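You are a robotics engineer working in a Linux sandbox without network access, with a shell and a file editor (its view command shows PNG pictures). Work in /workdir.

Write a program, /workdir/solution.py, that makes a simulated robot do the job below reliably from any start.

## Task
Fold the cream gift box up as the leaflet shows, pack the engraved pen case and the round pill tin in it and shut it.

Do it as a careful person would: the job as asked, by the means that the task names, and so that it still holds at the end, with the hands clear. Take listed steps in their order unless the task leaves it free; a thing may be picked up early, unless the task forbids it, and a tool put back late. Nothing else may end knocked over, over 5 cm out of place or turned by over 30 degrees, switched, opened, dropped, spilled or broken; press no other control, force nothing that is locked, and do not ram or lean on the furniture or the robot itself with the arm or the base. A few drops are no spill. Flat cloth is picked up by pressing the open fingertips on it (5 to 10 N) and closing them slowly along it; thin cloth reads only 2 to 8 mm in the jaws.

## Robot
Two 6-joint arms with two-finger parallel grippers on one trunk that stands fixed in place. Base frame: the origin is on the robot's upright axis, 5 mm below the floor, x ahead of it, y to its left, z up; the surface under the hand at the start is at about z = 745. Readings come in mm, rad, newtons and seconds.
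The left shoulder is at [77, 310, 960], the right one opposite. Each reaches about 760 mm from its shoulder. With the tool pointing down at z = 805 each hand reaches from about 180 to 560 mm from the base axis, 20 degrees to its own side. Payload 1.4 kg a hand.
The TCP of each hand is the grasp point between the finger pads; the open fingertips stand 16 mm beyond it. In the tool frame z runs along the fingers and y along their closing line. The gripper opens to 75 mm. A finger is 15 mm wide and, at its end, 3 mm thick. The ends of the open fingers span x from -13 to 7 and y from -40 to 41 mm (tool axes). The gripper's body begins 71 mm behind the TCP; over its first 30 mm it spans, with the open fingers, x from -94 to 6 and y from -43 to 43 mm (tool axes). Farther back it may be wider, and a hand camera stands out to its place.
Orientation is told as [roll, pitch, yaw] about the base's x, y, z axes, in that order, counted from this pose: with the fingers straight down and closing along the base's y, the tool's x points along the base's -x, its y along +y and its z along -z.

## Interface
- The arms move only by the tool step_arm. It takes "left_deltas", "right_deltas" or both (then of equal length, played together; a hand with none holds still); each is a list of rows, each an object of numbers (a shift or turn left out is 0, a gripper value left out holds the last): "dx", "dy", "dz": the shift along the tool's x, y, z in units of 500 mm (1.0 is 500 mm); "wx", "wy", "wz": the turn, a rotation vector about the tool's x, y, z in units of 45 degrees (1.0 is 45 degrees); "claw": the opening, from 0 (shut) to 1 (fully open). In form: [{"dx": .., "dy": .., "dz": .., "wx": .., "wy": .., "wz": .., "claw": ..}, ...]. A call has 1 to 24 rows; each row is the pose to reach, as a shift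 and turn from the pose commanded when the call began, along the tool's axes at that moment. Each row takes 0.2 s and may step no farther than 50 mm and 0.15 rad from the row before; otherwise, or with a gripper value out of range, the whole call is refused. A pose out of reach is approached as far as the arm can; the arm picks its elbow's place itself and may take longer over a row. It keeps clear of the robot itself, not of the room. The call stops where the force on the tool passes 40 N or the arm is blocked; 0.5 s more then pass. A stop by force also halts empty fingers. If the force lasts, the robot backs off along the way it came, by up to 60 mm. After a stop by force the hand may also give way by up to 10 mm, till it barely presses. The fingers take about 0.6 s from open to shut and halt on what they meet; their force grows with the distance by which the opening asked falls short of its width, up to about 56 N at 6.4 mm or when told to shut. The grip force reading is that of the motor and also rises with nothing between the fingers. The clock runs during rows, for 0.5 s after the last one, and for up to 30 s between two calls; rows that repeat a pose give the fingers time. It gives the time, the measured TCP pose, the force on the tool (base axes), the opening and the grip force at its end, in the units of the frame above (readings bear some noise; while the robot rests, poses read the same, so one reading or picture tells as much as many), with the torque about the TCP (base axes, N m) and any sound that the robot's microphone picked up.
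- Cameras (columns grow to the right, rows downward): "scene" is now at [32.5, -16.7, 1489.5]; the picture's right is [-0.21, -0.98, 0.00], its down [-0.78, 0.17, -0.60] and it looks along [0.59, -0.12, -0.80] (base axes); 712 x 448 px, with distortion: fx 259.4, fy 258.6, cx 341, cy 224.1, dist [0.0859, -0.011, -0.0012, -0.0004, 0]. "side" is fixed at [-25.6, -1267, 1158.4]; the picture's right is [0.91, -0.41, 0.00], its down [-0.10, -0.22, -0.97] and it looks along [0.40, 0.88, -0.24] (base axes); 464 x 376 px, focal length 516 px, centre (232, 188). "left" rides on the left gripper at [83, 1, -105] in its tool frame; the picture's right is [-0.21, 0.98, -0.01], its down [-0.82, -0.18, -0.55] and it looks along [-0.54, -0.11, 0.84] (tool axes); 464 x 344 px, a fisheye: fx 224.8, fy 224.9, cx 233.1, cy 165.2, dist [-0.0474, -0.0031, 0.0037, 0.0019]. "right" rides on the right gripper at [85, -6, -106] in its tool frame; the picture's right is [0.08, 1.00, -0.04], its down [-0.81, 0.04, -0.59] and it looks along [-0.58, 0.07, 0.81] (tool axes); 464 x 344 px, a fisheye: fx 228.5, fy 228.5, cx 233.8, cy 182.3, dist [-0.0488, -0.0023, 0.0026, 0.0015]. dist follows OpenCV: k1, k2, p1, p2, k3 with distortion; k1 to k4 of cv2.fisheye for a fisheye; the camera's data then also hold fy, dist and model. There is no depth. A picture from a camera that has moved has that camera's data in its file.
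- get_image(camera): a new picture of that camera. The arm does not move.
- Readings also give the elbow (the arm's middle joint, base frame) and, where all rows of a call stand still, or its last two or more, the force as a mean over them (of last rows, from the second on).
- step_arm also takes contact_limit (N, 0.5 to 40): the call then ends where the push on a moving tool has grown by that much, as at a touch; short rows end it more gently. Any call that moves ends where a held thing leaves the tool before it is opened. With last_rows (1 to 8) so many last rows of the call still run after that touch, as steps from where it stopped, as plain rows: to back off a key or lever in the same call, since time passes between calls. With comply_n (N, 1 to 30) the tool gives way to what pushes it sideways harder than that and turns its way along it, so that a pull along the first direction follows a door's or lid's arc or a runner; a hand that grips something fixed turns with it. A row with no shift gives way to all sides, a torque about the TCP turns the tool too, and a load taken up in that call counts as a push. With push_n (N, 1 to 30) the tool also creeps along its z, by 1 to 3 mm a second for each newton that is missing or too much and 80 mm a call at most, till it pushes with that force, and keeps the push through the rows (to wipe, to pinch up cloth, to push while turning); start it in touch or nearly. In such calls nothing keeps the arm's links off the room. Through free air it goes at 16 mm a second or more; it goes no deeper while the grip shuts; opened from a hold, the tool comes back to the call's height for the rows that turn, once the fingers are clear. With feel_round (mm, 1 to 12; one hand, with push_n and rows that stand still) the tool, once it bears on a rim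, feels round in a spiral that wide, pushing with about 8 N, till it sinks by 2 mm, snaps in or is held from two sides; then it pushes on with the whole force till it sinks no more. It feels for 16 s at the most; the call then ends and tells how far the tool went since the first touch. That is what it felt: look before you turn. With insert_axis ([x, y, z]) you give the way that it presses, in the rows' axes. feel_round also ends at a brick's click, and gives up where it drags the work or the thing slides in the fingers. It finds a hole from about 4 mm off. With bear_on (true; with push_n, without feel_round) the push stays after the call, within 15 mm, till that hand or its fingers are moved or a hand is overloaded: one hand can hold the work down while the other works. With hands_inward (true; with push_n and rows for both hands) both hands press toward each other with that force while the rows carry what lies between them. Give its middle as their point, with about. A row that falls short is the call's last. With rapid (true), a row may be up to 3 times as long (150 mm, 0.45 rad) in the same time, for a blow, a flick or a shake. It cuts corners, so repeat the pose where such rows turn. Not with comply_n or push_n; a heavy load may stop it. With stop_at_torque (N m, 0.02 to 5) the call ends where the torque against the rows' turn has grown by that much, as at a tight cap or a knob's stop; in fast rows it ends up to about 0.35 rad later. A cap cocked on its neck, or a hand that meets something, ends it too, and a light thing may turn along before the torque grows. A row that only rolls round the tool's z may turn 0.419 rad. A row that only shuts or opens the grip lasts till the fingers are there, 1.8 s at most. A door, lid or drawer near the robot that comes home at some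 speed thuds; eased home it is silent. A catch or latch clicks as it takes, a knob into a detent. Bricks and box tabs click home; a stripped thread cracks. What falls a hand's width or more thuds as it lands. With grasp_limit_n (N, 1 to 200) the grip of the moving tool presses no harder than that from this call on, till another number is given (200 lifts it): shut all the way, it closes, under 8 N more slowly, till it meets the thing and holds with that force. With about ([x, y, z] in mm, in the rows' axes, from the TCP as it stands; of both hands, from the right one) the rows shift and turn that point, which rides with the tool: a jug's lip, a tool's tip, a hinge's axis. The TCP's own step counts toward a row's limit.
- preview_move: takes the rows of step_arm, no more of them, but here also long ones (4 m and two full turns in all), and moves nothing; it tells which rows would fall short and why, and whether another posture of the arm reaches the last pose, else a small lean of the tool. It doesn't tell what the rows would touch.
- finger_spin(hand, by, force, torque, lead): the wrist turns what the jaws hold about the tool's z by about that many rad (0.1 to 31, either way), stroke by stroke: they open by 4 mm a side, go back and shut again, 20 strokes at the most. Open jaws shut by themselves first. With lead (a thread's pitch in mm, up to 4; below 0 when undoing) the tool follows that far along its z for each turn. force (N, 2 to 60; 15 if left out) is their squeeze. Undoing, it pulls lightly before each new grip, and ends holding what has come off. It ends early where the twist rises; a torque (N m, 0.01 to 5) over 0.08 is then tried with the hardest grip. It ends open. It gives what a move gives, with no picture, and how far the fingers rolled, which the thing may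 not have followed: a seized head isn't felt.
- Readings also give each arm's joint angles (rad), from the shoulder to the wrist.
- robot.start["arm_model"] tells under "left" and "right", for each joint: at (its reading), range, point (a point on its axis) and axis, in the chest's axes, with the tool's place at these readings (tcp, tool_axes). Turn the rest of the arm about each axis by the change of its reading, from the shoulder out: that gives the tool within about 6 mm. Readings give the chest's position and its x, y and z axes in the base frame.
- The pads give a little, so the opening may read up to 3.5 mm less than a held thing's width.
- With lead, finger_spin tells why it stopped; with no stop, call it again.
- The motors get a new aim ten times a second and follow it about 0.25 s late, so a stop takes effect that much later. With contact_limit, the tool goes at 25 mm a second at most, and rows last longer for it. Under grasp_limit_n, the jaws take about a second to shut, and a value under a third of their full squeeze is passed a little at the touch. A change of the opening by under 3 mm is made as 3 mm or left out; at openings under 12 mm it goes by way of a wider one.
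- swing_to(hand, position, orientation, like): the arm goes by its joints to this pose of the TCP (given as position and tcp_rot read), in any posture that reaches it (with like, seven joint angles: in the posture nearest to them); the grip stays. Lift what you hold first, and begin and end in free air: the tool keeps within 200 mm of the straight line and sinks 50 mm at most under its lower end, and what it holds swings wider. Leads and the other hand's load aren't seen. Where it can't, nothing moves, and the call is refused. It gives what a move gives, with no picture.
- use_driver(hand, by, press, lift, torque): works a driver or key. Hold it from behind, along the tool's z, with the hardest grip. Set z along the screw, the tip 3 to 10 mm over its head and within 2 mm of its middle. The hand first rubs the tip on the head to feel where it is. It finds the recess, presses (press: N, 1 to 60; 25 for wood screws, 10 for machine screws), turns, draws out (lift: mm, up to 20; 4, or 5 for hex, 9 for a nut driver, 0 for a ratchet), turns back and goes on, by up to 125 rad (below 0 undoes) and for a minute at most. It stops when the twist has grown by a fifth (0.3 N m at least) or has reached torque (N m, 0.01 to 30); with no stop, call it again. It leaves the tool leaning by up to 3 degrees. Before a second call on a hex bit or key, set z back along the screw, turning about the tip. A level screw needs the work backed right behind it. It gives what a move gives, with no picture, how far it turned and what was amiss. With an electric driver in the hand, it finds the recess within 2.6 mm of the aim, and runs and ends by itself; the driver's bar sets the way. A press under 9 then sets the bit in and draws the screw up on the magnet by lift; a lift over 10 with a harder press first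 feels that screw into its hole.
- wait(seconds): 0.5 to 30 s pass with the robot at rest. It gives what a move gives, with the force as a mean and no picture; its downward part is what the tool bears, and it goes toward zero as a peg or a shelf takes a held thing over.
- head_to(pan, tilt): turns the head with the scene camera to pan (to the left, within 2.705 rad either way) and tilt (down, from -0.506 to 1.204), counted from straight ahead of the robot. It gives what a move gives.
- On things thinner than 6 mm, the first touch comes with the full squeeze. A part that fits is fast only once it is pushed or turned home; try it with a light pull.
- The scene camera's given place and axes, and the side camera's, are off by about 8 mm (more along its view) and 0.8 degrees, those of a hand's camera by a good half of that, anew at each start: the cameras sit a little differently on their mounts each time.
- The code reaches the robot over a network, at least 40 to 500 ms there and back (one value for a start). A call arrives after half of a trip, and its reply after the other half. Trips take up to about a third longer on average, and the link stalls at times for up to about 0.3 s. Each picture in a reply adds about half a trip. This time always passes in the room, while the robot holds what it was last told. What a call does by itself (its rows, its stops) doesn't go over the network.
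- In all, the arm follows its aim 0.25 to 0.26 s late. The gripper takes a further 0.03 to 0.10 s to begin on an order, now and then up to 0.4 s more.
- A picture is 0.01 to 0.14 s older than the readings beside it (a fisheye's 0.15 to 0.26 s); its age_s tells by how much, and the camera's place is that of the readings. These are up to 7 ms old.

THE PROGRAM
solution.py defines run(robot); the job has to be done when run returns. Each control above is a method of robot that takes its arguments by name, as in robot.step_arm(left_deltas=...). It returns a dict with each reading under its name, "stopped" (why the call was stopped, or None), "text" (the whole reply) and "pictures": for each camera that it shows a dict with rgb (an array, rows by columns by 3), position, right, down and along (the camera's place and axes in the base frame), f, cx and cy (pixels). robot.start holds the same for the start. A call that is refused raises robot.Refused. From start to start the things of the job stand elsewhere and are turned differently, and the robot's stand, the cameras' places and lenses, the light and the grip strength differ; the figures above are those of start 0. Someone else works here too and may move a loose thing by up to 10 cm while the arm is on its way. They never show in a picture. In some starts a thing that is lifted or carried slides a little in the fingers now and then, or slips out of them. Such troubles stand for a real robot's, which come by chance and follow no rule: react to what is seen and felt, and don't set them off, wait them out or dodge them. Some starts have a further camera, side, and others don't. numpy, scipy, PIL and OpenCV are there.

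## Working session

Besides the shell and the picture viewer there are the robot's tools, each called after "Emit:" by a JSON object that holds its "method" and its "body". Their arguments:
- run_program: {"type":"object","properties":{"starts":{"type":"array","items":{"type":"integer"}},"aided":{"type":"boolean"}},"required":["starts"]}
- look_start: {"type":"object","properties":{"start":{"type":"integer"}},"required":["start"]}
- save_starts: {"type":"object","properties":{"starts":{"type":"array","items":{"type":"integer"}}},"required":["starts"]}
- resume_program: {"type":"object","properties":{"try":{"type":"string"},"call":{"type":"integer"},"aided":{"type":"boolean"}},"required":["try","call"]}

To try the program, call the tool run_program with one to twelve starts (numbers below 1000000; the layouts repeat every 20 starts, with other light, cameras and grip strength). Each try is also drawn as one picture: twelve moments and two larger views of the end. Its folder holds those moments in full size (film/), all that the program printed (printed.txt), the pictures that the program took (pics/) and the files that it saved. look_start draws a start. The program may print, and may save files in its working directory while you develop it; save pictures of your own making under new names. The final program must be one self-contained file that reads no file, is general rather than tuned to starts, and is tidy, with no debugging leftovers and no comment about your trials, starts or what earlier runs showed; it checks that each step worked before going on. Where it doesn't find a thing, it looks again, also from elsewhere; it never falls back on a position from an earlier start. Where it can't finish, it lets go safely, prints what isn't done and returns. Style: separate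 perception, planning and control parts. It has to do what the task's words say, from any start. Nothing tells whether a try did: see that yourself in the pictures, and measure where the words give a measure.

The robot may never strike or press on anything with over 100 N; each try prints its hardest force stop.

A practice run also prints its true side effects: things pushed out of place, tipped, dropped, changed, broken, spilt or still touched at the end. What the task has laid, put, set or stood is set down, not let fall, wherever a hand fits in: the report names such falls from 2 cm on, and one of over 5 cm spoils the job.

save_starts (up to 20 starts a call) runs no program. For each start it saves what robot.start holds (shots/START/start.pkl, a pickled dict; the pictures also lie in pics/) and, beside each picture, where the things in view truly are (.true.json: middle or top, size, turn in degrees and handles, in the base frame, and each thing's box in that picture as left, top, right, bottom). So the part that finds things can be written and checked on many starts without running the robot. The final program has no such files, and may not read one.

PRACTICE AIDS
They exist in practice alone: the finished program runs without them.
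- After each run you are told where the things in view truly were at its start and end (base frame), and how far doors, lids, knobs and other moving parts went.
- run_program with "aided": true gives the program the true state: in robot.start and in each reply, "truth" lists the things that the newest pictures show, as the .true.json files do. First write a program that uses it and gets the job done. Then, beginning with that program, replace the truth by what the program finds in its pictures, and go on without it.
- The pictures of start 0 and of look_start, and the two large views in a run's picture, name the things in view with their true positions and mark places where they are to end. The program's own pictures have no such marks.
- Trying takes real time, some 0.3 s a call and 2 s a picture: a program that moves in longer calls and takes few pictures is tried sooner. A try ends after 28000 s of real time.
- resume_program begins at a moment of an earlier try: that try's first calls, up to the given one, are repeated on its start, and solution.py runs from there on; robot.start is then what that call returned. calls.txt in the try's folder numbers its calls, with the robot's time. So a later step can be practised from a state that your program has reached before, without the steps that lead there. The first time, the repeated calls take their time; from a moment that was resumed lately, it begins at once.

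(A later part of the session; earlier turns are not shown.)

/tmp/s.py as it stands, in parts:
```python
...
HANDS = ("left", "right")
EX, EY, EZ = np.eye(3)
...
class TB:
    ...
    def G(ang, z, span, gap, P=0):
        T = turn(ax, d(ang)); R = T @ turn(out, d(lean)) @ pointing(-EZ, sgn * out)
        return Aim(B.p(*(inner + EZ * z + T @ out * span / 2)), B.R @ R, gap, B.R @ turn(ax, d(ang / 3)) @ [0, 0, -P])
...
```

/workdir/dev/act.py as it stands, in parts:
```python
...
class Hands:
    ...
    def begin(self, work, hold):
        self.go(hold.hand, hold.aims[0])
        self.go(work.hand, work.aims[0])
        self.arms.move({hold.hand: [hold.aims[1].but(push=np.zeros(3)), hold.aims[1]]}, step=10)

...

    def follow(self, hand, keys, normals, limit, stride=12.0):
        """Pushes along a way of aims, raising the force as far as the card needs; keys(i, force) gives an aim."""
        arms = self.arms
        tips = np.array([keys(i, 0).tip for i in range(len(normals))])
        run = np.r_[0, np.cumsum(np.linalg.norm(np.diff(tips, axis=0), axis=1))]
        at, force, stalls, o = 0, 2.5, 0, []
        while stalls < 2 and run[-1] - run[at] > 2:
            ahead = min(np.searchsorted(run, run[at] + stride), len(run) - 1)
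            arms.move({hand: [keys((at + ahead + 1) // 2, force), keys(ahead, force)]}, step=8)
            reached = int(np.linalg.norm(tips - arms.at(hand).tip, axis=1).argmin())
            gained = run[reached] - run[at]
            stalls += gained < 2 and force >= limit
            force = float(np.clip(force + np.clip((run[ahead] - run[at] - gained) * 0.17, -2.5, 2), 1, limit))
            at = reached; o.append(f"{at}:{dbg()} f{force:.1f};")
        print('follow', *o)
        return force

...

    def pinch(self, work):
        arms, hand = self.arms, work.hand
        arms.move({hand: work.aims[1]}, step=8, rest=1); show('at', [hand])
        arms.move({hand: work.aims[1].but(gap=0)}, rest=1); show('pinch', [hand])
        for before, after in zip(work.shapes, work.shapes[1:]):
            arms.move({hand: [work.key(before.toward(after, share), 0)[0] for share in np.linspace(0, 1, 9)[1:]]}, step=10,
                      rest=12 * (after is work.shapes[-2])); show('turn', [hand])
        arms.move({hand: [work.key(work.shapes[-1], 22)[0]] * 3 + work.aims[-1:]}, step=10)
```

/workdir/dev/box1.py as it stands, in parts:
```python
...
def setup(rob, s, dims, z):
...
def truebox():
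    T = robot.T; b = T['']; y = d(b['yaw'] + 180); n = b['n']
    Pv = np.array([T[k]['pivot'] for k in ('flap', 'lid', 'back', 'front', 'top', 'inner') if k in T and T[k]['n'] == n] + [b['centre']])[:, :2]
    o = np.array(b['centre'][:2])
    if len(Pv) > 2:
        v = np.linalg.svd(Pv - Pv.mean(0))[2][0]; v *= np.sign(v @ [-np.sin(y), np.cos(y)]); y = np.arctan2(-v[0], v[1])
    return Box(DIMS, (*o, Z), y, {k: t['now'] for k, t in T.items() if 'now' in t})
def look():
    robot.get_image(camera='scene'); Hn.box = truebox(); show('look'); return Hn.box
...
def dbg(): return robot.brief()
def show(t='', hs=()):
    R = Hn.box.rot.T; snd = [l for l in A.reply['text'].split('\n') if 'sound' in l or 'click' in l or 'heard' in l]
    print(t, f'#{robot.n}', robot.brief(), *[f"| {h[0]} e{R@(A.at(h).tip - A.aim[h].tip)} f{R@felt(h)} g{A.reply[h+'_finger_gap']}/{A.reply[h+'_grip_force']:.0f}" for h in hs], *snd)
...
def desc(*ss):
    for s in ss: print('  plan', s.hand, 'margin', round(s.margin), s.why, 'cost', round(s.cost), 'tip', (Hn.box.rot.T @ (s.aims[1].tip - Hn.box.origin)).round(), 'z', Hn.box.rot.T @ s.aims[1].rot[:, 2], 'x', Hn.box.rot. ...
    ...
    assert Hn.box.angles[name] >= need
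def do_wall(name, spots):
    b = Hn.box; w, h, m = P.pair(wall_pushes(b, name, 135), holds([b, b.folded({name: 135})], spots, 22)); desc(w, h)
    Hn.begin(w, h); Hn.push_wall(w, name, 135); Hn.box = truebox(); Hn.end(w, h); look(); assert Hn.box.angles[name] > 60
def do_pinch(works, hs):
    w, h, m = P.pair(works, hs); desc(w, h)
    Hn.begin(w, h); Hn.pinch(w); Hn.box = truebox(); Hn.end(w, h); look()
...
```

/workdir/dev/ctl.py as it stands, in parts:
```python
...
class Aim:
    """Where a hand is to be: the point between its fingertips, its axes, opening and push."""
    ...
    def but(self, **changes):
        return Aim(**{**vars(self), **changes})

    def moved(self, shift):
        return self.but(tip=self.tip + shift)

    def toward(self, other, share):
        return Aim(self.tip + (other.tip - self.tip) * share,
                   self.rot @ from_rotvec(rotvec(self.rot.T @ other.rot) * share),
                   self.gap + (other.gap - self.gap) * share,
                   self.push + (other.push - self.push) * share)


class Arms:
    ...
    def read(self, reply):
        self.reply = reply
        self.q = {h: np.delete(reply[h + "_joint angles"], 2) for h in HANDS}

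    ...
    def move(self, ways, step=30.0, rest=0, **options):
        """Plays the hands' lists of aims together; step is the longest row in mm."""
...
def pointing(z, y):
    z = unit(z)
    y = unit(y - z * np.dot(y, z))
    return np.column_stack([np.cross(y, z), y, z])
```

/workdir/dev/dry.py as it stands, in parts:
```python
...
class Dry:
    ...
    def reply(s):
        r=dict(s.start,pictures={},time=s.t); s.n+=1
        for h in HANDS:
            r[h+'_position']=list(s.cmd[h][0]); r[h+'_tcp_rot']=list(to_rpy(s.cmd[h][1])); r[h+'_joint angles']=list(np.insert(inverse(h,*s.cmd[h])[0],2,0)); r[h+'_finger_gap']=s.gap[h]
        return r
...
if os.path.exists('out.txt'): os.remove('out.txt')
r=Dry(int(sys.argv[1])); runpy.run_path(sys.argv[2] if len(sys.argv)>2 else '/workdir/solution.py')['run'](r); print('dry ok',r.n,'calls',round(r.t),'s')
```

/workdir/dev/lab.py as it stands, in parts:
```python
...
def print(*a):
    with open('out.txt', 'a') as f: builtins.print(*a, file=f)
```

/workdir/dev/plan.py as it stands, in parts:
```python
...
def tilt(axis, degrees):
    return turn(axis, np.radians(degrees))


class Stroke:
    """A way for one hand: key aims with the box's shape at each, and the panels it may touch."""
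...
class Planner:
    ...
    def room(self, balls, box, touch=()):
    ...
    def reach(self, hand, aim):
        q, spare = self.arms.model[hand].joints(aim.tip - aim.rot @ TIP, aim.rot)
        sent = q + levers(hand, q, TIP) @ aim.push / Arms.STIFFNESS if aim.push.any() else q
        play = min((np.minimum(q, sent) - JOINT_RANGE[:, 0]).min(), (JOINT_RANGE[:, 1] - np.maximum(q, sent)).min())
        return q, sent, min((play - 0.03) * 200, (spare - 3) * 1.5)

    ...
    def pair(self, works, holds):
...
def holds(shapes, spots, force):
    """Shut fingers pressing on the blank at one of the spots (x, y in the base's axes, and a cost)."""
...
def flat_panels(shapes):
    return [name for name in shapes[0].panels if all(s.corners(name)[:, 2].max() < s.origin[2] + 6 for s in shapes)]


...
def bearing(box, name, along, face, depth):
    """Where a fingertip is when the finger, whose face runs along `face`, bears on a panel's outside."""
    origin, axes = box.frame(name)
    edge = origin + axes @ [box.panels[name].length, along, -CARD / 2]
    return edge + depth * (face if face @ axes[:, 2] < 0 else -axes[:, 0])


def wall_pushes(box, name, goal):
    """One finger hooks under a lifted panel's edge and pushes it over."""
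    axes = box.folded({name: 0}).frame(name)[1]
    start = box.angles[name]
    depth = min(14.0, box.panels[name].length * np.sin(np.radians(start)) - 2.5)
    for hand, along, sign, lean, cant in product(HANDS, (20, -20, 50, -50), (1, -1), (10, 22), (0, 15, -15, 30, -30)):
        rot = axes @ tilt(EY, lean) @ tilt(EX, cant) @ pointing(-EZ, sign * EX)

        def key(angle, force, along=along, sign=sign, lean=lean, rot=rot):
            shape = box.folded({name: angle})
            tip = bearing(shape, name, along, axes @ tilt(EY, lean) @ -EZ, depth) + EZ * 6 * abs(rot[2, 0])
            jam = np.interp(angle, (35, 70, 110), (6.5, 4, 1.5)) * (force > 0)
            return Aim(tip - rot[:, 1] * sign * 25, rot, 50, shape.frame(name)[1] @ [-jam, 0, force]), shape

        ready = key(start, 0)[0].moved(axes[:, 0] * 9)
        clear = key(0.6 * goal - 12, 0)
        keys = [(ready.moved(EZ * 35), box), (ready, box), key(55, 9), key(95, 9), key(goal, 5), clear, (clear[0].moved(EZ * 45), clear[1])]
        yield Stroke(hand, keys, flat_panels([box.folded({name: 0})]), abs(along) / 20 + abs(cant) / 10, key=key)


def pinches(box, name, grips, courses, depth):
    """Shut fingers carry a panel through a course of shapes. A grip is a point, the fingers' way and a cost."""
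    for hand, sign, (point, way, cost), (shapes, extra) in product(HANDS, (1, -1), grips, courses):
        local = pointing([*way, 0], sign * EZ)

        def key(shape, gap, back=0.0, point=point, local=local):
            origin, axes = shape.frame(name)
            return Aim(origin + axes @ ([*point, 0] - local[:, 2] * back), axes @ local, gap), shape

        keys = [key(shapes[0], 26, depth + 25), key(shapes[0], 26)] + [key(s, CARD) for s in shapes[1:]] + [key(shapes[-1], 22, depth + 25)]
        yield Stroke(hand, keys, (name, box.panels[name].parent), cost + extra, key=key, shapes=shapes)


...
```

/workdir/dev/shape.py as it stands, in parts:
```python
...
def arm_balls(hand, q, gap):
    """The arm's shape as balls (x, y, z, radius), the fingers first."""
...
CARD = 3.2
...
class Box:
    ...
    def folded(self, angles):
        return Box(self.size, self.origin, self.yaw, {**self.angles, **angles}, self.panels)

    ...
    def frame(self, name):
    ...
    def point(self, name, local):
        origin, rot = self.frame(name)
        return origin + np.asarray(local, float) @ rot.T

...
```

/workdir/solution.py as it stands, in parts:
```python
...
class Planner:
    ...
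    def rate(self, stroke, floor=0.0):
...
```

Emit:
{"method": "resume_program", "body": {"try": "031_start2", "call": 96, "aided": true}}

```text
start 2: the program crashed; ended at 637 s after 119 calls; force stops 0; side effects: gift box left front ear is still touched; picture: runs/033_start2/film.png
truly, at the start (base frame, mm): cream gift box middle [381.0, 112.0, 740.0], turned -168.0 degrees; engraved pen case middle [459.0, -290.0, 749.0], turned 173.0 degrees; cream gift box inside top [381.0, 110.0, 742.0], turned -168.0 degrees; round pill tin middle [393.0, 386.0, 748.0], turned 4.0 degrees; cream gift box wall top middle [354.0, 241.0, 740.0], turned to -0.0 degrees (shut 90.0, open 0.0); cream gift box front wall middle [360.0, 215.0, 740.0], turned to -0.0 degrees (shut 90.0, open 0.0); cream gift box inner wall middle [349.0, 267.0, 740.0], turned to 0.0 degrees (shut 90.0, open 0.0); cream gift box left front ear middle [478.0, 242.0, 740.0], turned to -0.0 degrees (shut 90.0, open 0.0); cream gift box right front ear middle [240.0, 193.0, 740.0], turned to -0.0 degrees (shut 90.0, open 0.0); cream gift box left side middle [500.0, 136.0, 740.0], turned to 0.0 degrees (shut 90.0, open 0.0); cream gift box right side middle [262.0, 88.0, 740.0], turned to 0.0 degrees (shut 90.0, open 0.0); cream gift box back wall middle [402.0, 9.0, 740.0], turned to -0.0 degrees (shut 90.0, open 0.0); cream gift box left back ear middle [521.0, 34.0, 740.0], turned to 0.0 degrees (shut 90.0, open 0.0); cream gift box right back ear middle [283.0, -15.0, 740.0], turned to 0.0 degrees (shut 90.0, open 0.0); cream gift box lid flap middle [441.0, -182.0, 740.0], turned to 0.0 degrees (shut 90.0, open 0.0); cream gift box lid middle [422.0, -89.0, 740.0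], turned to 0.0 degrees (shut 90.0, open 0.0)
truly, at the end (base frame, mm): cream gift box middle [400.0, 71.0, 740.0], turned -173.0 degrees; engraved pen case middle [459.0, -290.0, 749.0], turned 173.0 degrees; cream gift box inside top [400.0, 69.0, 742.0], turned -173.0 degrees; round pill tin middle [393.0, 386.0, 748.0], turned 4.0 degrees; cream gift box inner wall middle [380.0, 225.0, 750.0], turned to 26.2 degrees (shut 90.0, open 0.0); cream gift box wall top middle [383.0, 202.0, 740.0], turned to -0.1 degrees (shut 90.0, open 0.0); cream gift box front wall middle [387.0, 175.0, 740.0], turned to 0.0 degrees (shut 90.0, open 0.0); cream gift box right front ear middle [312.0, 146.0, 771.0], turned to 74.8 degrees (shut 90.0, open 0.0); cream gift box left front ear middle [463.0, 151.0, 767.0], turned to 103.6 degrees (shut 90.0, open 0.0); cream gift box right side middle [296.0, 57.0, 763.0], turned to 72.9 degrees (shut 90.0, open 0.0); cream gift box left side middle [500.0, 84.0, 763.0], turned to 82.9 degrees (shut 90.0, open 0.0); cream gift box right back ear middle [331.0, -24.0, 770.0], turned to 74.6 degrees (shut 90.0, open 0.0); cream gift box left back ear middle [486.0, -4.0, 766.0], turned to 74.6 degrees (shut 90.0, open 0.0); cream gift box back wall middle [414.0, -34.0, 740.0], turned to -0.0 degrees (shut 90.0, open 0.0); cream gift box lid middle [426.0, -133.0, 740.0], turned to 0.0 degrees (shut 90.0, open 0.0); cream gift box right lid wing middle [316.0, -150.0, 740.0], turned to 0.0 degrees (shut 90.0, open 0.0)
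truly, parts that move: cream gift box wall top turns from 90 (shut) to 0 (open) degrees: -0 at the start, -0.5 to 5.1 on the way, -0.1 at the end; cream gift box front wall turns from 90 (shut) to 0 (open) degrees: -0 at the start, -0.2 to 0.3 on the way, 0 at the end; cream gift box inner wall turns from 90 (shut) to 0 (open) degrees: 0 at the start, 0 to 29.5 on the way, 26.2 at the end; cream gift box left front ear turns from 90 (shut) to 0 (open) degrees: -0 at the start, -1.7 to 134.1 on the way, 103.6 at the end; cream gift box right front ear turns from 90 (shut) to 0 (open) degrees: -0 at the start, -0 to 134.1 on the way, 74.8 at the end; cream gift box left side turns from 90 (shut) to 0 (open) degrees: 0 at the start, 0 to 92.3 on the way, 82.9 at the end; cream gift box right side turns from 90 (shut) to 0 (open) degrees: 0 at the start, 0 to 125.8 on the way, 72.9 at the end; cream gift box back wall turns from 90 (shut) to 0 (open) degrees: -0 at the start, -1.2 to -0 on the way, -0 at the end
Traceback (most recent call last):
  File "solution.py", line 827, in try_roll
    try: Hn.roll(s, b.panels[name].length)
         ~~~~~~~^^^^^^^^^^^^^^^^^^^^^^^^^^
  File "solution.py", line 712, in roll
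    arms.move({hand: pose(angle, 0, span, span - 11.5 - 3.2 * k, 23 - k)}, step=4, rest=8 * (k == 2), grasp_limit_n=16 + k / 2); o.append((round(angle), *st(hand, stroke)))
    ~~~~~~~~~^^^^^^^^^^^^^^^^^^^^^^^^^^^^^^^^^^^^^^^^^^^^^^^^^^^^^^^^^^^^^^^^^^^^^^^^^^^^^^^^^^^^^^^^^^^^^^^^^^^^^^^^^^^^^^^^^^
  File "solution.py", line 388, in move
    self.play({h: a + a[-1:] * rest for h, a in aims.items()}, **options)
    ~~~~~~~~~^^^^^^^^^^^^^^^^^^^^^^^^^^^^^^^^^^^^^^^^^^^^^^^^^^^^^^^^^^^^
  File "solution.py", line 411, in play
    raise Stopped(self.reply["stopped"] or [l for l in self.reply["text"].split('\n') if 'out of reach' in l])
<run_path>.Stopped: stopped in row 17 (left hand): the held thing left the tool; the commanded pose is now the measured one

During handling of the above exception, another exception occurred:

Traceback (most recent call last):
  File "solution.py", line 836, in run
    do_roll('inner', 52, 16)
    ~~~~~~~^^^^^^^^^^^^^^^^^
  File "solution.py", line 817, in do_roll
    if Hn.box.angles[name] < need: try_roll(name, top)
                                   ~~~~~~~~^^^^^^^^^^^
  File "solution.py", line 828, in try_roll
    except Stopped as e: print(robot.n, str(e)[:30], *Hn.o); Hn.recover()
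                                                             ~~~~~~~~~~^^
  File "solution.py", line 724, in recover
    arms.move({hand: [here, here, here.moved(25 * EZ - 25 * here.rot[:, 2])]}, step=10, grasp_limit_n=200)
    ~~~~~~~~~^^^^^^^^^^^^^^^^^^^^^^^^^^^^^^^^^^^^^^^^^^^^^^^^^^^^^^^^^^^^^^^^^^^^^^^^^^^^^^^^^^^^^^^^^^^^^
  File "solution.py", line 388, in move
    self.play({h: a + a[-1:] * rest for h, a in aims.items()}, **options)
    ~~~~~~~~~^^^^^^^^^^^^^^^^^^^^^^^^^^^^^^^^^^^^^^^^^^^^^^^^^^^^^^^^^^^^
  File "solution.py", line 411, in play
    raise Stopped(self.reply["stopped"] or [l for l in self.reply["text"].split('\n') if 'out of reach' in l])
<run_path>.Stopped: ['left hand out of reach, approached as far as the arm can: row 4 (row 4: joint 4 at its end (1 is at the shoulder); short by 5.0 mm and 0.0 rad)']
```

```bash
cd /workdir && bash dev/out
```

```text
== 033_start2
look #97 side+=79 side-=17 box=(387,79,740,6,0)
 plan left margin 13 deck cost 4 tip [-126 -20 10] z [0.2 -0.5 -0.9] x [0.1 0.9 -0.5]
 plan right margin 23 back ear+ cost 0 tip [-0 -35 3] z [0.1 0.7 -0.7] x [-1 0.1 0 ]
follow 9:side-=32 f2.2; 13:side-=37 box=(389,80,740,6,0) f3.3; 15:side-=42 f5.0; 18:side-=45 box=(391,81,740,5,0) f6.4; 21:side-=50 f7.8; 27:side-=62 f8.4; 38:side-=83 f7.9; 53:side-=110 f6.9; 59:side-=125 f6.9;
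over #113 
look #120 side-=73
 plan left margin 25 reach cost 0 tip [100 126 28] z [-0.1 0 -1 ] x [0 1 -0]
 plan right margin 25 reach cost 0 tip [-0 -200 3] z [0 0.4 -0.9] x [-1 0.1 0 ]
at #124 | l e[-0.9 -2.4 1.1] f[0.9 0.3 -1.4] g26.5/0
pinch #125 fe+=-2 side+=87 | l e[0.7 -2 0.6] f[0.1 0.3 -0.6] g2.0/60
turn #126 fe+=44 | l e[4 -1.4 1.4] f[-1.2 0.4 0.4] g2.0/59
turn #127 fe+=90 | l e[4.5 1 1.2] f[-1.3 0.1 0.3] g2.0/59
turn #128 fe+=134 | l e[3 3.6 0.4] f[-0.5 -0.7 -1 ] g2.0/59
turn #129 fe+=80 | l e[3.7 0.9 1 ] f[-0.9 0 -0 ] g2.0/59
look #134 fe+=75 side+=79
 plan left margin 25 reach cost 2 tip [-99 126 28] z [0.1 -0.2 -1 ] x [-0 -1 0.2]
 plan right margin 25 reach cost 0 tip [0 -200 3] z [0 0.4 -0.9] x [-1 0.1 0 ]
at #139 | l e[-2.1 0.7 -1.2] f[0.3 -0.5 -0.7] g25.8/0
pinch #140 side-=87 | l e[-0.9 0.7 -1.9] f[-0.8 1 2.2] g2.0/59
turn #141 fe-=45 | l e[-1.4 0.8 -1.2] f[-0.2 0.6 1.9] g2.0/59
turn #142 fe-=90 | l e[-0.6 1 -0.4] f[-0.2 0.2 1.7] g2.0/59
turn #143 fe-=134 | l e[-1.3 0.8 -1.4] f[0.1 -0.1 1.4] g2.0/59
turn #144 fe-=80 | l e[-0.5 0.2 -0.6] f[0.2 0 1.1] g2.0/59
look #149 fe-=75 side-=73
 plan right margin 8 reach cost 5 tip [100 -116 28] z [-0.1 0.5 -0.9] x [-0 -0.9 -0.5]
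 plan left margin 25 reach cost 0 tip [0 160 3] z [-0 -0.4 -0.9] x [-1 0.1 0 ]
at #154 | r e[-0.7 0.9 1.2] f[-0.3 -0.3 0.7] g25.8/0
pinch #155 side+=87 | r e[-0.3 0.5 -0.4] f[-0.8 -0.5 1.4] g2.0/59
turn #156 be+=45 | r e[-1 -0.1 -0.3] f[0.2 0.1 -0 ] g2.0/59
turn #157 be+=90 | r e[-2.3 1.7 -0.6] f[0.1 -0.2 0.2] g2.0/60
turn #158 be+=134 | r e[-1.3 3.3 -0.1] f[0.4 -0.2 -0.6] g2.0/59
turn #159 be+=80 | r e[-1.6 0.8 -0.9] f[-0.3 -0.4 0.7] g2.0/58
look #165 side+=79 be+=75
 plan left margin 25 reach cost 0 tip [-99 -116 28] z [0.1 -0 -1 ] x [-0 1 0]
 plan right margin 25 reach cost 0 tip [-0 -200 3] z [0.1 0.7 -0.7] x [-1 0.1 0 ]
at #170 | l e[-2.2 -1.3 2.1] f[0.7 -0.5 -2.5] g25.8/0
pinch #171 side-=86 | l e[-0.8 -1 1.3] f[0.3 -0.3 -1.8] g2.0/59
turn #172 be-=44 | l e[1.4 -1.8 2.7] f[-0.3 0.3 -0.5] g2.0/58
turn #173 be-=89 | l e[2.4 -0.7 3.1] f[0.2 -0.9 -2.4] g2.0/59
turn #174 be-=134 | l e[1.9 1.1 2.3] f[-0.1 -0.6 -1 ] g2.0/59
turn #175 be-=80 | l e[2.2 0.3 1.9] f[-0.3 -0.2 -0.6] g2.0/59
look #180 side-=73 be-=75
 plan left margin 3 front ear+ cost 0 tip [-0 161 1] z [-0 -0.1 -1 ] x [-1 0 0]
roll 194 -3.1:0.9 (51.3, 2, 'box=(391,83,740,5,0)') (47.9, 0) (45.6, 3) (42.2, 4) -3.9:0.7 -4.7:0.4 -4.7:0.4 -4.3:0.7 -3.8:1 (40.8, 10) (8, 40.8, 17, 'inner=11') (20, 40.5, 17, 'inner=18', 'top=5') (52, 24.8, 0, 'inner=10', 'fe+=126', 'top=0', 'side+=92', 'box=(393,80,740,7,0)')
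look #199 fe+=75 side+=78 box=(396,81,740,6,0)
 plan left margin 3 front ear+ cost 0 tip [0 161 1] z [-0 -0.1 -1 ] x [-1 0 0]
214 stopped in row 17 (left hand): -3.1:0.5 -2.2:1.2 (51.7, 0) (47.6, 0) (44.9, 2) (42.5, 3) -3.0:0.9 -3.8:0.9 -4.6:0.4 -4.6:0.4 -4.2:0.8 (41.5, 12) (8, 41.5, 11, 'inner=20') (20, 41.5, 11, 'inner=30', 'top=3')
```

```bash
cd /workdir && python3 - <<'E'
p=open('dev/plan.py').read()
a=p.index('def wall_pushes'); b=p.index('def pinches')
p=p[:a]+'''def course(box, name, stations, spacing=2.0):
    """Shapes that lead through the stations' angles, in even steps of the panel's edge."""
    shapes, edge = [box], [box.panels[name].length, 0, 0]
    for angles in stations:
        start, end = shapes[-1], shapes[-1].folded(angles)
        count = int(1.15 * np.linalg.norm(end.point(name, edge) - start.point(name, edge)) / spacing) + 1
        shapes += [start.toward(end, (k + 1) / count) for k in range(count)]
    return shapes


def slope(box, name):
    """How far a panel has turned from flat, together with the panels that it hangs on."""
    return box.angles[name] + slope(box, box.panels[name].parent) if name != "base" else 0.0


def flat_axes(box, name):
    return box.rot @ box.panels[name].axes


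def hooks(shapes, name, offsets):
    """One finger hooks under a lifted panel's edge and pushes it through a course."""
    box, axes = shapes[0], flat_axes(shapes[0], name)
    depth = min(15.0, bearing(box, name, 0, -EZ, 0)[2] - box.origin[2] - 2)
    rest = box.toward(shapes[-1], 0.45)
    for hand, along, sign, lean, cant in product(HANDS, offsets, (1, -1), (10, 22), (0, 15, -15, 30, -30)):
        rot = axes @ tilt(EY, lean) @ tilt(EX, cant) @ pointing(-EZ, sign * EX)

        def key(shape, force, along=along, sign=sign, lean=lean, rot=rot):
            tip = bearing(shape, name, along, axes @ tilt(EY, lean) @ -EZ, depth) + EZ * 6 * abs(rot[2, 0])
            jam = np.interp(slope(shape, name), (35, 70, 110), (6.5, 4, 1.5)) * (force > 0)
            return Aim(tip - rot[:, 1] * sign * 25, rot, 50, shape.frame(name)[1] @ [-jam, 0, force])

        ready, clear = key(box, 0).moved(axes[:, 0] * 9), key(rest, 0).moved(axes[:, 0] * 5)
        keys = [(ready.moved(EZ * 35), box), (ready, box)] + [(key(s, 8), s) for s in shapes[::-len(shapes) // 3][::-1]]
        keys += [(clear, rest), (clear.moved(EZ * 45), rest)]
        yield Stroke(hand, keys, flat_panels([box]) + [name], abs(along) / 20 + abs(cant) / 10, key=key, shapes=shapes, name=name)


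def curls(shapes):
    """One fingertip rolls the inner wall over into the box while the other finger stays outside."""
    box, axes = shapes[0], flat_axes(shapes[0], "inner")
    home = box.folded(dict.fromkeys(("front", "top", "inner"), 90))
    for hand, sign, cant in product(HANDS, (1, -1), (0, 15, -15)):
        def key(shape, force, gap=None, sign=sign, cant=cant):
            angle = slope(shape, "inner")
            gap = np.interp(angle, (100, 160), (30, 66)) if gap is None else gap
            rot = axes @ tilt(EY, np.interp(angle, (60, 130), (35, 0))) @ tilt(EX, cant) @ pointing(-EZ, sign * EX)
            tip = shape.point("inner", [box.panels["inner"].length - 14, 0, -CARD / 2 - np.interp(angle, (120, 180), (3, 0))])
            return Aim(tip + rot[:, 1] * sign * gap / 2, rot, gap, force * shape.frame("inner")[1][:, 2])

        ready = key(box, 0).moved(axes[:, 0] * 14)
        keys = [(ready.moved(EZ * 40), box), (ready, box)] + [(key(s, 10), s) for s in shapes[::-len(shapes) // 3][::-1]]
        keys += [(key(home, 0, 10), home), (key(home, 0, 30).moved(EZ * 70), home)]
        yield Stroke(hand, keys, ("base", "front", "top", "inner"), abs(cant) / 5, key=key, shapes=shapes, name="inner", home=home)


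'''+p[b:]
open('dev/plan.py','w').write(p)
p=open('dev/act.py').read()
a=p.index('    def follow('); b=p.index('    def pinch(')
p=p[:a]+'''    def follow(self, work, limit, stride=12.0):
        """Pushes a panel through its course, raising the force as far as the card needs."""
        arms, hand, shapes = self.arms, work.hand, work.shapes
        tips = np.array([work.key(shape, 0).tip for shape in shapes])
        run = np.r_[0, np.cumsum(np.linalg.norm(np.diff(tips, axis=0), axis=1))]
        arms.move({hand: [work.aims[1], work.key(shapes[0], 1)]}, step=6)
        at, force, stalls, o = 0, 2.5, 0, []
        while stalls < 2 and run[-1] - run[at] > 2:
            ahead = min(np.searchsorted(run, run[at] + stride), len(run) - 1)
            arms.move({hand: [work.key(shapes[i], force) for i in ((at + ahead + 1) // 2, ahead)]}, step=8)
            reached = int(np.linalg.norm(tips - arms.at(hand).tip, axis=1).argmin())
            gained = run[reached] - run[at]
            stalls += gained < 2 and force >= limit
            force = float(np.clip(force + np.clip((run[ahead] - run[at] - gained) * 0.17, -2.5, 2), 1, limit))
            at = reached; o.append(f"{slope(shapes[at], work.name):.0f}:{dbg()} d{np.linalg.norm(tips[at] - arms.at(hand).tip):.0f} f{force:.0f};")
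        print('follow', *o)
        return force

    def push(self, work):
        arms, hand, shapes = self.arms, work.hand, work.shapes
        force = self.follow(work, 14)
        arms.move({hand: work.key(shapes[-1], force + 2)}, rest=20); show('over')
        arms.move({hand: [work.key(shapes[len(shapes) * 7 // 8], force / 2), work.key(shapes[len(shapes) * 3 // 4], 0)] + work.aims[-2:]}, step=8)

    def curl(self, work):
        arms, hand = self.arms, work.hand
        force = self.follow(work, 20)
        for share in np.linspace(0, 1, 6):
            shape = work.shapes[-1].toward(work.home, share)
            gap = (work.key(work.home, 0, 0).tip - work.key(shape, 0, 0).tip) @ flat_axes(shape, "inner")[:, 0] + 3 * CARD
            arms.move({hand: work.key(shape, 0, gap).but(push=-max(force, 12) * EZ)}); show('sq', [hand])
        arms.move({hand: work.key(work.home, 0, 10).but(gap=0)}, rest=5); show('shut', [hand])
        arms.move({hand: [arms.aim[hand].but(gap=30)] * 3 + [work.aims[-1]]}, step=12); show('off')

'''+p[b:]
open('dev/act.py','w').write(p)
p=open('dev/box1.py').read()
a=p.index('def do_wall'); b=p.index('def do_pinch')
p=p[:a]+'''def do(op, works, hs):
    w, h, m = P.pair(works, hs); desc(w, h)
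    Hn.begin(w, h); op(w); Hn.box = truebox(); Hn.end(w, h); look()
def do_wall(name, spots):
    b = Hn.box; c = course(b, name, [{name: 75}, {name: 135}])
    do(Hn.push, hooks(c, name, (20, -20, 50, -50)), holds([b, c[-1]], spots, 22)); assert Hn.box.angles[name] > 60
'''+p[b:]
open('dev/box1.py','w').write(p)
E
cat > dev/e12.py <<'E'
def run(rob):
    setup(rob, 2, (196, 163, 47), 738.6); b = look()
    F = lambda *rows: [dict(zip(('front', 'top', 'inner'), r)) for r in rows]
    spots = [(0, v, (30 - v) / 20) for v in (30, 0, -30)]
    c = course(b, 'inner', F((8, 12, 32), (35, 18, 36), (60, 26, 40), (84, 33, 43)))
    do(Hn.push, hooks(c, 'inner', (0,)), holds([b, c[-1]], spots, 22))
    b = Hn.box; assert slope(b, 'inner') > 55
    c = course(b, 'inner', F((70, 25, 35), (86, 35, 45), (90, 48, 50), (90, 58, 58)))
    do(Hn.curl, curls(c), holds([b, c[-1]], spots, 22))
E
bash dev/mk e12 033_start2 199
```

```text
(no output)
```

Emit:
{"method": "resume_program", "body": {"try": "033_start2", "call": 199, "aided": true}}

```text
start 2: the program ran to its end; ended at 765 s after 68 calls; force stops 0; side effects: none; picture: runs/034_start2/film.png
truly, at the start (base frame, mm): cream gift box middle [381.0, 112.0, 740.0], turned -168.0 degrees; engraved pen case middle [459.0, -290.0, 749.0], turned 173.0 degrees; cream gift box inside top [381.0, 110.0, 742.0], turned -168.0 degrees; round pill tin middle [393.0, 386.0, 748.0], turned 4.0 degrees; cream gift box wall top middle [354.0, 241.0, 740.0], turned to -0.0 degrees (shut 90.0, open 0.0); cream gift box front wall middle [360.0, 215.0, 740.0], turned to -0.0 degrees (shut 90.0, open 0.0); cream gift box inner wall middle [349.0, 267.0, 740.0], turned to 0.0 degrees (shut 90.0, open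 0.0); cream gift box left front ear middle [478.0, 242.0, 740.0], turned to -0.0 degrees (shut 90.0, open 0.0); cream gift box right front ear middle [240.0, 193.0, 740.0], turned to -0.0 degrees (shut 90.0, open 0.0); cream gift box left side middle [500.0, 136.0, 740.0], turned to 0.0 degrees (shut 90.0, open 0.0); cream gift box right side middle [262.0, 88.0, 740.0], turned to 0.0 degrees (shut 90.0, open 0.0); cream gift box back wall middle [402.0, 9.0, 740.0], turned to -0.0 degrees (shut 90.0, open 0.0); cream gift box left back ear middle [521.0, 34.0, 740.0], turned to 0.0 degrees (shut 90.0, open 0.0); cream gift box right back ear middle [283.0, -15.0, 740.0], turned to 0.0 degrees (shut 90.0, open 0.0); cream gift box lid flap middle [441.0, -182.0, 740.0], turned to 0.0 degrees (shut 90.0, open 0.0); cream gift box lid middle [422.0, -89.0, 740.0], turned to 0.0 degrees (shut 90.0, open 0.0)
truly, at the end (base frame, mm): cream gift box middle [399.0, 84.0, 740.0], turned -174.0 degrees; engraved pen case middle [459.0, -290.0, 749.0], turned 173.0 degrees; cream gift box inside top [399.0, 82.0, 742.0], turned -174.0 degrees; round pill tin middle [393.0, 386.0, 748.0], turned 4.0 degrees; cream gift box inner wall middle [389.0, 183.0, 808.0], turned to 22.5 degrees (shut 90.0, open 0.0); cream gift box wall top middle [388.0, 190.0, 783.0], turned to 28.0 degrees (shut 90.0, open 0.0); cream gift box lid flap middle [431.0, -215.0, 740.0], turned to 0.0 degrees (shut 90.0, open 0.0); cream gift box front wall middle [389.0, 178.0, 760.0], turned to 58.2 degrees (shut 90.0, open 0.0); cream gift box left front ear middle [467.0, 172.0, 771.0], turned to 86.7 degrees (shut 90.0, open 0.0); cream gift box right front ear middle [315.0, 155.0, 771.0],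 turned to 86.8 degrees (shut 90.0, open 0.0)
truly, parts that move: cream gift box wall top turns from 90 (shut) to 0 (open) degrees: -0 at the start, -0.2 to 52.3 on the way, 28 at the end; cream gift box front wall turns from 90 (shut) to 0 (open) degrees: -0 at the start, -0.2 to 100.5 on the way, 58.2 at the end; cream gift box inner wall turns from 90 (shut) to 0 (open) degrees: 0 at the start, 0 to 42.1 on the way, 22.5 at the end; cream gift box left front ear turns from 90 (shut) to 0 (open) degrees: -0 at the start, -1.7 to 145.7 on the way, 86.7 at the end; cream gift box right front ear turns from 90 (shut) to 0 (open) degrees: -0 at the start, -0 to 145.7 on the way, 86.8 at the end; cream gift box left side turns from 90 (shut) to 0 (open) degrees: 0 at the start, 0 to 92.3 on the way, 73 at the end; cream gift box right side turns from 90 (shut) to 0 (open) degrees: 0 at the start, 0 to 125.8 on the way, 72.8 at the end; cream gift box back wall turns from 90 (shut) to 0 (open) degrees: -0 at the start, -1.2 to -0 on the way, -0 at the end
```

```bash
cd /workdir && bash dev/out
```

```text
== 034_start2
look #200 inner=10 fe+=75 fe-=75 side+=78 side-=73 be+=75 be-=75 box=(396,81,740,6,0)
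 plan left margin 25 reach cost 0 tip [0 164 12] z [0 -0.4 -0.9] x [-1 0 0]
 plan right margin 20 back ear- cost 3 tip [-0 -30 3] z [0.3 0.3 -0.9] x [-0.8 0.7 0 ]
follow 26:inner=19 top=5 front=2 d3 f2; 38:inner=24 top=8 front=5 d2 f2; 47:top=10 front=9 d3 f2; 54:inner=28 top=12 front=12 d3 f3; 59:inner=30 front=15 d3 f4; 67:inner=32 top=14 front=19 d2 f4; 74:front=27 d3 f5; 83:front=35 d4 f5; 93:inner=30 top=12 front=45 d3 f5; 104:fe+=78 front=55 side+=76 d4 f5; 114:inner=28 fe+=81 top=10 fe-=80 front=65 side+=74 side-=70 d4 f5; 125:inner=25 fe+=85 fe-=84 front=76 d7 f5; 133:fe+=88 top=8 fe-=87 front=84 d9 f6; 140:inner=23 fe+=94 fe-=95 front=91 d10 f6; 146:inner=25 fe+=106 top=10 fe-=103 front=95 d10 f8; 152:inner=29 fe+=113 top=13 fe-=106 d11 f9; 153:inner=31 fe+=117 fe-=110 front=97 side+=72 d13 f10; 156:top=15 fe-=112 side-=68 d12 f11; 157:inner=33 fe+=119 fe-=114 side+=69 d13 f11; 159:front=99 side-=66 d13 f12;
over #226 top=18 fe-=119 side+=65
look #232 inner=17 fe+=75 top=7 fe-=75 front=57
 plan left margin 15 front ear+ cost 0 tip [0 146 73] z [-0 -0.4 -0.9] x [-1 -0 0]
 plan right margin 14 inner cost 0 tip [-0 30 3] z [0.5 0.5 -0.7] x [-0.8 0.7 0 ]
follow 107:fe+=81 fe-=81 front=72 box=(399,84,740,6,0) d2 f1; 128:inner=20 fe+=88 top=9 fe-=88 front=86 d2 f2; 143:inner=22 fe+=102 fe-=102 front=95 d1 f2; 153:inner=27 fe+=110 top=15 fe-=110 front=98 d2 f3; 161:inner=32 fe+=115 top=18 fe-=115 d2 f5; 166:inner=35 fe+=120 top=21 fe-=120 front=100 side+=67 d2 f6; 172:inner=37 fe+=123 fe-=123 d2 f7; 173:fe+=125 top=24 fe-=125 side-=68 d2 f9; 175:inner=40 fe-=127 side+=69 d2 f11; 177:fe+=128 top=26 d2 f13; 179:fe-=130 side-=70 d3 f15; 181:fe+=131 top=29 side+=71 d3 f17; 182:fe-=132 side-=72 d4 f19; 184:fe+=134 top=32 fe-=134 d6 f20; 184:side+=73 d7 f20; 190:fe+=136 top=34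 fe-=136 side-=74 d7 f20; 190: d8 f20;
sq #255 inner=42 fe+=139 top=37 fe-=138 side+=76 side-=76 | l e[-2.1 1.8 9.7] f[2.8 -2.8 -31.1] g37.1/0
sq #256 | l e[-3.6 0.2 15.2] f[4.4 -3.4 -33.4] g34.0/0
sq #257 fe-=140 | l e[-3.5 -4.7 20.4] f[5.2 -3.9 -36.3] g28.9/0
sq #258 inner=39 fe+=141 top=42 front=98 | l e[-5.6 -7.8 21.3] f[5.9 -4.1 -38.1] g25.2/14
sq #259 inner=31 fe+=144 top=48 fe-=145 | l e[-5.5 -9.3 24.5] f[6.4 -4.3 -39 ] g17.3/6
sq #260 inner=28 top=50 front=100 | l e[-4.8 -11 26.3] f[6.9 -4.5 -40.8] g9.9/7
shut #261 inner=25 fe+=146 top=52 | l e[-0.5 -10.9 32.1] f[6.8 -4.2 -24.7] g0.0/45
off #262 fe+=87 top=30 fe-=87 front=72 side+=73 side-=73
look #267 inner=22 top=28 front=58
```

```bash
cd /workdir && python3 - <<'E'
p=open('dev/plan.py').read()
a=p.index('def pinches')
p=p[:a]+'''def pinches(name, grips, shapes, depth, pushes=None, cost=0.0):
    """Shut fingers carry a panel through some shapes. A grip is a point, the fingers' way and a cost."""
    pushes = pushes or [np.zeros(3)] * len(shapes)
    for hand, sign, (point, way, extra) in product(HANDS, (1, -1), grips):
        local = pointing([*way, 0], sign * EZ)

        def key(shape, gap, back=0.0, push=(0, 0, 0), point=point, local=local):
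            origin, axes = shape.frame(name)
            return Aim(origin + axes @ ([*point, 0] - local[:, 2] * back), axes @ local, gap, push)

        keys = [(key(shapes[0], 28, depth + 25), shapes[0]), (key(shapes[0], 28), shapes[0])]
        keys += [(key(s, CARD, 0, push), s) for s, push in zip(shapes[1:], pushes[1:])] + [(key(shapes[-1], 24, depth + 25), shapes[-1])]
        yield Stroke(hand, keys, (name, shapes[0].panels[name].parent), cost + extra, key=key, shapes=shapes, pushes=pushes)


def ear_pinches(box, name):
    panel = box.panels[name]
    up = panel.axes[0, 1] * np.sign(panel.hinge[0])
    top = (panel.outline[:, 1] * up).max()
    grips = [((panel.length - 14, up * (top - 19)), (-np.sin(slant), -up * np.cos(slant)), abs(slant) * 10) for slant in (0, 0.25, 0.5, -0.2)]
    shapes = [box.folded({panel.parent: 87, name: angle}) for angle in (box.angles[name], 45, 90, 134, 80)]
    return pinches(name, grips, shapes, 19)


def edge_grips(box, name, depth, offsets=(0,)):
    return [((box.panels[name].length - depth, along), (-np.cos(slant), np.sin(slant)), abs(slant) * 10 + abs(along) / 20)
            for slant in (0, 0.3, -0.3) for along in offsets]
'''
open('dev/plan.py','w').write(p)
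p=open('dev/act.py').read()
a=p.index('    def pinch(')
p=p[:a]+'''    def pinch(self, work, dwell=(-2,)):
        arms, hand, shapes, pushes = self.arms, work.hand, work.shapes, work.pushes
        arms.move({hand: work.aims[1]}, step=8, rest=1)
        arms.move({hand: work.aims[1].but(gap=0)}, rest=1); show('pinch', [hand])
        for i in range(1, len(shapes)):
            way = [work.key(shapes[i - 1].toward(shapes[i], share), 0, 0, pushes[i - 1] * (1 - share) + pushes[i] * share)
                   for share in np.linspace(0, 1, 9)[1:]]
            arms.move({hand: way}, step=10, rest=14 * (i - len(shapes) in dwell)); show('turn', [hand])
        arms.move({hand: [work.key(shapes[-1], 24)] * 3 + work.aims[-1:]}, step=10)
'''
open('dev/act.py','w').write(p)
E
cat > dev/e12.py <<'E'
def run(rob):
    setup(rob, 2, (196, 163, 47), 738.6); b = look()
    F = lambda *rows: [dict(zip(('front', 'top', 'inner'), r)) for r in rows]
    spots = [(0, v, (30 - v) / 20) for v in (30, 0, -30)]
    c = [b] + [b.folded(a) for a in F((25, 20, 45), (2, 25, 65), (2, 35, 98), (55, 25, 70), (80, 20, 58), (50, 18, 56))]
    do(lambda w: Hn.pinch(w, (-2, -4)), pinches('inner', edge_grips(b, 'inner', 28), c, 28, [-f * EZ for f in (0, 8, 16, 20, 0, 0, 0)]), holds([b], [(0, -200, 0)], 12))
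    b = Hn.box; assert slope(b, 'inner') > 95
    c = course(b, 'inner', F((70, 22, 62), (72, 35, 80), (76, 45, 85)))
    do(Hn.curl, curls(c), holds([b, c[-1]], spots, 15))
E
bash dev/mk e12 034_start2 232; python3 dev/dry.py 2 2>&1 | tail -3; cat /tmp/dry/out.txt | grep plan
```

```text
    w, h, m = P.pair(works, hs); desc(w, h)
    ^^^^^^^
TypeError: cannot unpack non-iterable NoneType object
```

```bash
cd /workdir && python3 - <<'E'
p=open('dev/dry.py').read()
a=p.index('r=Dry(int')
p=p[:a]+'''r=Dry(int(sys.argv[1])); G=runpy.run_path(sys.argv[2] if len(sys.argv)>2 else '/workdir/solution.py')
if 'RESUME' in G: r.cmd=pickle.loads(G['RESUME'])[0]; r.start['truth']=G['RESUME_T']; r.start=r.reply()|{'pictures':r.start['pictures']}
G['run'](r); print('dry ok',r.n,'calls',round(r.t),'s')
'''
open('dev/dry.py','w').write(p)
p=open('dev/box1.py').read()
p=p.replace('''def do(op, works, hs):
''','''def why(ss):
    ok = sorted([s for s in ss if P.rate(s, -150)], key=lambda s: -s.margin)
    print('why', [(s.hand, round(s.margin), s.why) for s in ok[:3]])
def do(op, works, hs):
    works, hs = list(works), list(hs)
    if not P.pair(works, hs): why(works); why(hs)
''')
open('dev/box1.py','w').write(p)
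E
bash dev/mk e12 034_start2 232; python3 dev/dry.py 2 2>&1 | tail -1; grep -E 'plan|why' /tmp/dry/out.txt
```

```text
TypeError: cannot unpack non-iterable NoneType object
why [('right', -47, 'reach'), ('left', -92, 'reach'), ('right', -120, 'reach')]
why [('left', 25, 'reach'), ('left', 25, 'reach'), ('right', 25, 'reach')]
```

```bash
cd /workdir && python3 - <<'E'
p=open('dev/box1.py').read()
p=p.replace("    print('why', [(s.hand, round(s.margin), s.why) for s in ok[:3]])","""    for s in ok[:3]: print('why', s.hand, round(s.margin), s.why, 'reach', [round(P.reach(s.hand, a)[2]) for a in s.aims], 'room', [(round(P.room(arm_balls(s.hand, P.reach(s.hand, a)[0], a.gap), b, s.touch)), P.why) for a, b in s.keys], (100 * min((P.reach(s.hand, a) for a in s.aims), key=lambda r: r[2])[1]).astype(int))""")
open('dev/box1.py','w').write(p)
E
bash dev/mk e12 034_start2 232; python3 dev/dry.py 2 2>&1 | tail -1; grep -E 'plan|why' /tmp/dry/out.txt | head -2
```

```text
TypeError: cannot unpack non-iterable NoneType object
why right -47 reach reach [-47, -33, -16, -16, 2, 20, 33, -13, -15] room [(58, 'deck'), (27, 'inner'), (30, 'inner'), (30, 'inner'), (-6, 'side-'), (9, 'side-'), (4, 'side-'), (26, 'front ear-'), (60, 'front ear-')] [ 119  132   23  153  191 -208]
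why left -92 reach reach [179, 173, 170, 163, 107, -9, -92, 117, 74] room [(70, 'front ear-'), (38, 'front'), (32, 'front'), (31, 'front'), (25, 'front'), (33, 'front'), (30, 'back ear+'), (34, 'front'), (65, 'front ear-')] [ 76 145  63 196 249 114]
```

```bash
cd /workdir && sed -i 's/(55, 25, 70), (80, 20, 58), (50, 18, 56)/(30, 25, 70), (66, 18, 56), (40, 18, 56)/' dev/e12.py; bash dev/mk e12 034_start2 232; python3 dev/dry.py 2 2>&1 | tail -1; grep -E 'plan|why' /tmp/dry/out.txt | head -2
```

```text
AssertionError
  plan left margin 25 front cost 3 tip [ -0. 112.  65.] z [ 0.3 -0.1 -0.9] x [-1.  -0.  -0.3]
  plan right margin 25 reach cost 0 tip [  -0. -200.    3.] z [ 0.   0.4 -0.9] x [-1.   0.1  0. ]
```

Emit:
{"method": "resume_program", "body": {"try": "034_start2", "call": 232, "aided": true}}

```text
start 2: the program ran to its end; ended at 803 s after 41 calls; force stops 0; side effects: none; picture: runs/035_start2/film.png
truly, at the start (base frame, mm): cream gift box middle [381.0, 112.0, 740.0], turned -168.0 degrees; engraved pen case middle [459.0, -290.0, 749.0], turned 173.0 degrees; cream gift box inside top [381.0, 110.0, 742.0], turned -168.0 degrees; round pill tin middle [393.0, 386.0, 748.0], turned 4.0 degrees; cream gift box wall top middle [354.0, 241.0, 740.0], turned to -0.0 degrees (shut 90.0, open 0.0); cream gift box front wall middle [360.0, 215.0, 740.0], turned to -0.0 degrees (shut 90.0, open 0.0); cream gift box inner wall middle [349.0, 267.0, 740.0], turned to 0.0 degrees (shut 90.0, open 0.0); cream gift box left front ear middle [478.0, 242.0, 740.0], turned to -0.0 degrees (shut 90.0, open 0.0); cream gift box right front ear middle [240.0, 193.0, 740.0], turned to -0.0 degrees (shut 90.0, open 0.0); cream gift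 box left side middle [500.0, 136.0, 740.0], turned to 0.0 degrees (shut 90.0, open 0.0); cream gift box right side middle [262.0, 88.0, 740.0], turned to 0.0 degrees (shut 90.0, open 0.0); cream gift box back wall middle [402.0, 9.0, 740.0], turned to -0.0 degrees (shut 90.0, open 0.0); cream gift box left back ear middle [521.0, 34.0, 740.0], turned to 0.0 degrees (shut 90.0, open 0.0); cream gift box right back ear middle [283.0, -15.0, 740.0], turned to 0.0 degrees (shut 90.0, open 0.0); cream gift box lid flap middle [441.0, -182.0, 740.0], turned to 0.0 degrees (shut 90.0, open 0.0); cream gift box lid middle [422.0, -89.0, 740.0], turned to 0.0 degrees (shut 90.0, open 0.0)
truly, at the end (base frame, mm): cream gift box middle [399.0, 84.0, 740.0], turned -174.0 degrees; engraved pen case middle [459.0, -290.0, 749.0], turned 173.0 degrees; cream gift box inside top [399.0, 82.0, 742.0], turned -174.0 degrees; round pill tin middle [393.0, 386.0, 748.0], turned 4.0 degrees; cream gift box inner wall middle [387.0, 203.0, 784.0], turned to 83.3 degrees (shut 90.0, open 0.0); cream gift box wall top middle [386.0, 210.0, 762.0], turned to 7.3 degrees (shut 90.0, open 0.0); cream gift box lid flap middle [430.0, -215.0, 740.0], turned to 0.0 degrees (shut 90.0, open 0.0); cream gift box left front ear middle [471.0, 178.0, 773.0], turned to 75.0 degrees (shut 90.0, open 0.0); cream gift box front wall middle [388.0, 186.0, 750.0], turned to 25.2 degrees (shut 90.0, open 0.0); cream gift box right front ear middle [309.0, 161.0, 773.0], turned to 75.0 degrees (shut 90.0, open 0.0)
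truly, parts that move: cream gift box wall top turns from 90 (shut) to 0 (open) degrees: -0 at the start, -0 to 18.4 on the way, 7.3 at the end; cream gift box front wall turns from 90 (shut) to 0 (open) degrees: -0 at the start, -0.1 to 100 on the way, 25.2 at the end; cream gift box inner wall turns from 90 (shut) to 0 (open) degrees: 0 at the start, 0 to 144.1 on the way, 83.3 at the end; cream gift box left front ear turns from 90 (shut) to 0 (open) degrees: -0 at the start, -0 to 119.2 on the way, 75 at the end; cream gift box right front ear turns from 90 (shut) to 0 (open) degrees: -0 at the start, -0 to 119 on the way, 75 at the end; cream gift box left side turns from 90 (shut) to 0 (open) degrees: 0 at the start, 0 to 77.5 on the way, 66.2 at the end; cream gift box right side turns from 90 (shut) to 0 (open) degrees: 0 at the start, 0 to 73 on the way, 65.6 at the end; cream gift box back wall turns from 90 (shut) to 0 (open) degrees: -0 at the start, -0 to 2.1 on the way, 0 at the end
```

```bash
cd /workdir && bash dev/out
```

```text
== 035_start2
look #233 inner=17 top=7 fe+=75 front=57 fe-=75 side+=65 side-=65 be+=75 be-=75 box=(397,82,740,6,0)
 plan left margin 25 front cost 3 tip [-0 112 65] z [0.3 -0.1 -0.9] x [-1 -0 -0.3]
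 plan right margin 25 reach cost 0 tip [0 -200 3] z [0 0.4 -0.9] x [-1 0.1 0 ]
pinch #238 front=59 | l e[-2.4 -1.2 -1.3] f[0.2 0.2 0.6] g2.0/59
turn #239 inner=49 top=18 front=23 | l e[-3.5 2 -4.8] f[-1.1 0.3 -3.9] g2.0/59
turn #240 inner=80 top=12 front=0 | l e[-4.2 2.4 -7.1] f[-2.7 0.6 -7.5] g2.0/59
turn #241 inner=125 | l e[-5.3 1.9 -8.2] f[-0.2 -0.3 -18.4] g2.0/59
turn #242 inner=85 top=9 front=31 | l e[-2.3 2.9 -0.7] f[1.1 -0.7 0.1] g2.0/59
turn #243 inner=73 front=57 back=2 box=(397,82,744,6,2) | l e[-3.8 7.8 3 ] f[1.7 -2.7 -0.8] g2.0/59
turn #244 inner=69 top=7 front=36 box=(397,82,742,6,1) | l e[-2.2 3.4 0.1] f[1.4 -0.7 -1.2] g2.0/59
look #250 front=26 back=0 box=(397,82,740,6,0)
 plan left margin 15 front ear+ cost 0 tip [-0 156 55] z [-0 -0.2 -1 ] x [-1 -0 0]
 plan right margin 24 back ear- cost 0 tip [0 30 3] z [0.5 0.5 -0.7] x [-0.8 0.7 0 ]
follow 120:inner=77 front=39 box=(399,84,740,6,0) d3 f2; 133:inner=83 front=46 d2 f2; 153:inner=71 front=26 d5 f1; 177: d2 f1; 204: d7 f1;
sq #261 inner=122 top=14 fe+=84 front=21 fe-=84 | l e[-6.4 33 -13.6] f[1.5 -5.4 -10.6] g24.1/3
sq #262 inner=130 fe+=80 front=11 fe-=80 | l e[-7 35 -15.1] f[1.1 -5.6 -8.5] g24.1/3
sq #263 inner=138 fe+=77 front=2 fe-=76 | l e[-7.5 35.2 -16.7] f[1.1 -5.4 -8.1] g21.4/2
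sq #264 inner=142 top=12 front=0 | l e[-7.7 33.8 -13.1] f[1.7 -5.4 -10.8] g19.7/6
sq #265 inner=144 top=8 fe+=75 | l e[-7.5 31.3 -7.9] f[2.7 -5.5 -15.2] g17.3/18
sq #266 inner=142 top=3 | l e[-7.9 29.5 -2.1] f[3.8 -5.8 -19.5] g13.9/33
shut #267 inner=117 | l e[-6.5 39.5 11.7] f[7.1 -9.5 -19.1] g5.4/45
off #268 inner=83 top=7 front=25
look #273 
```

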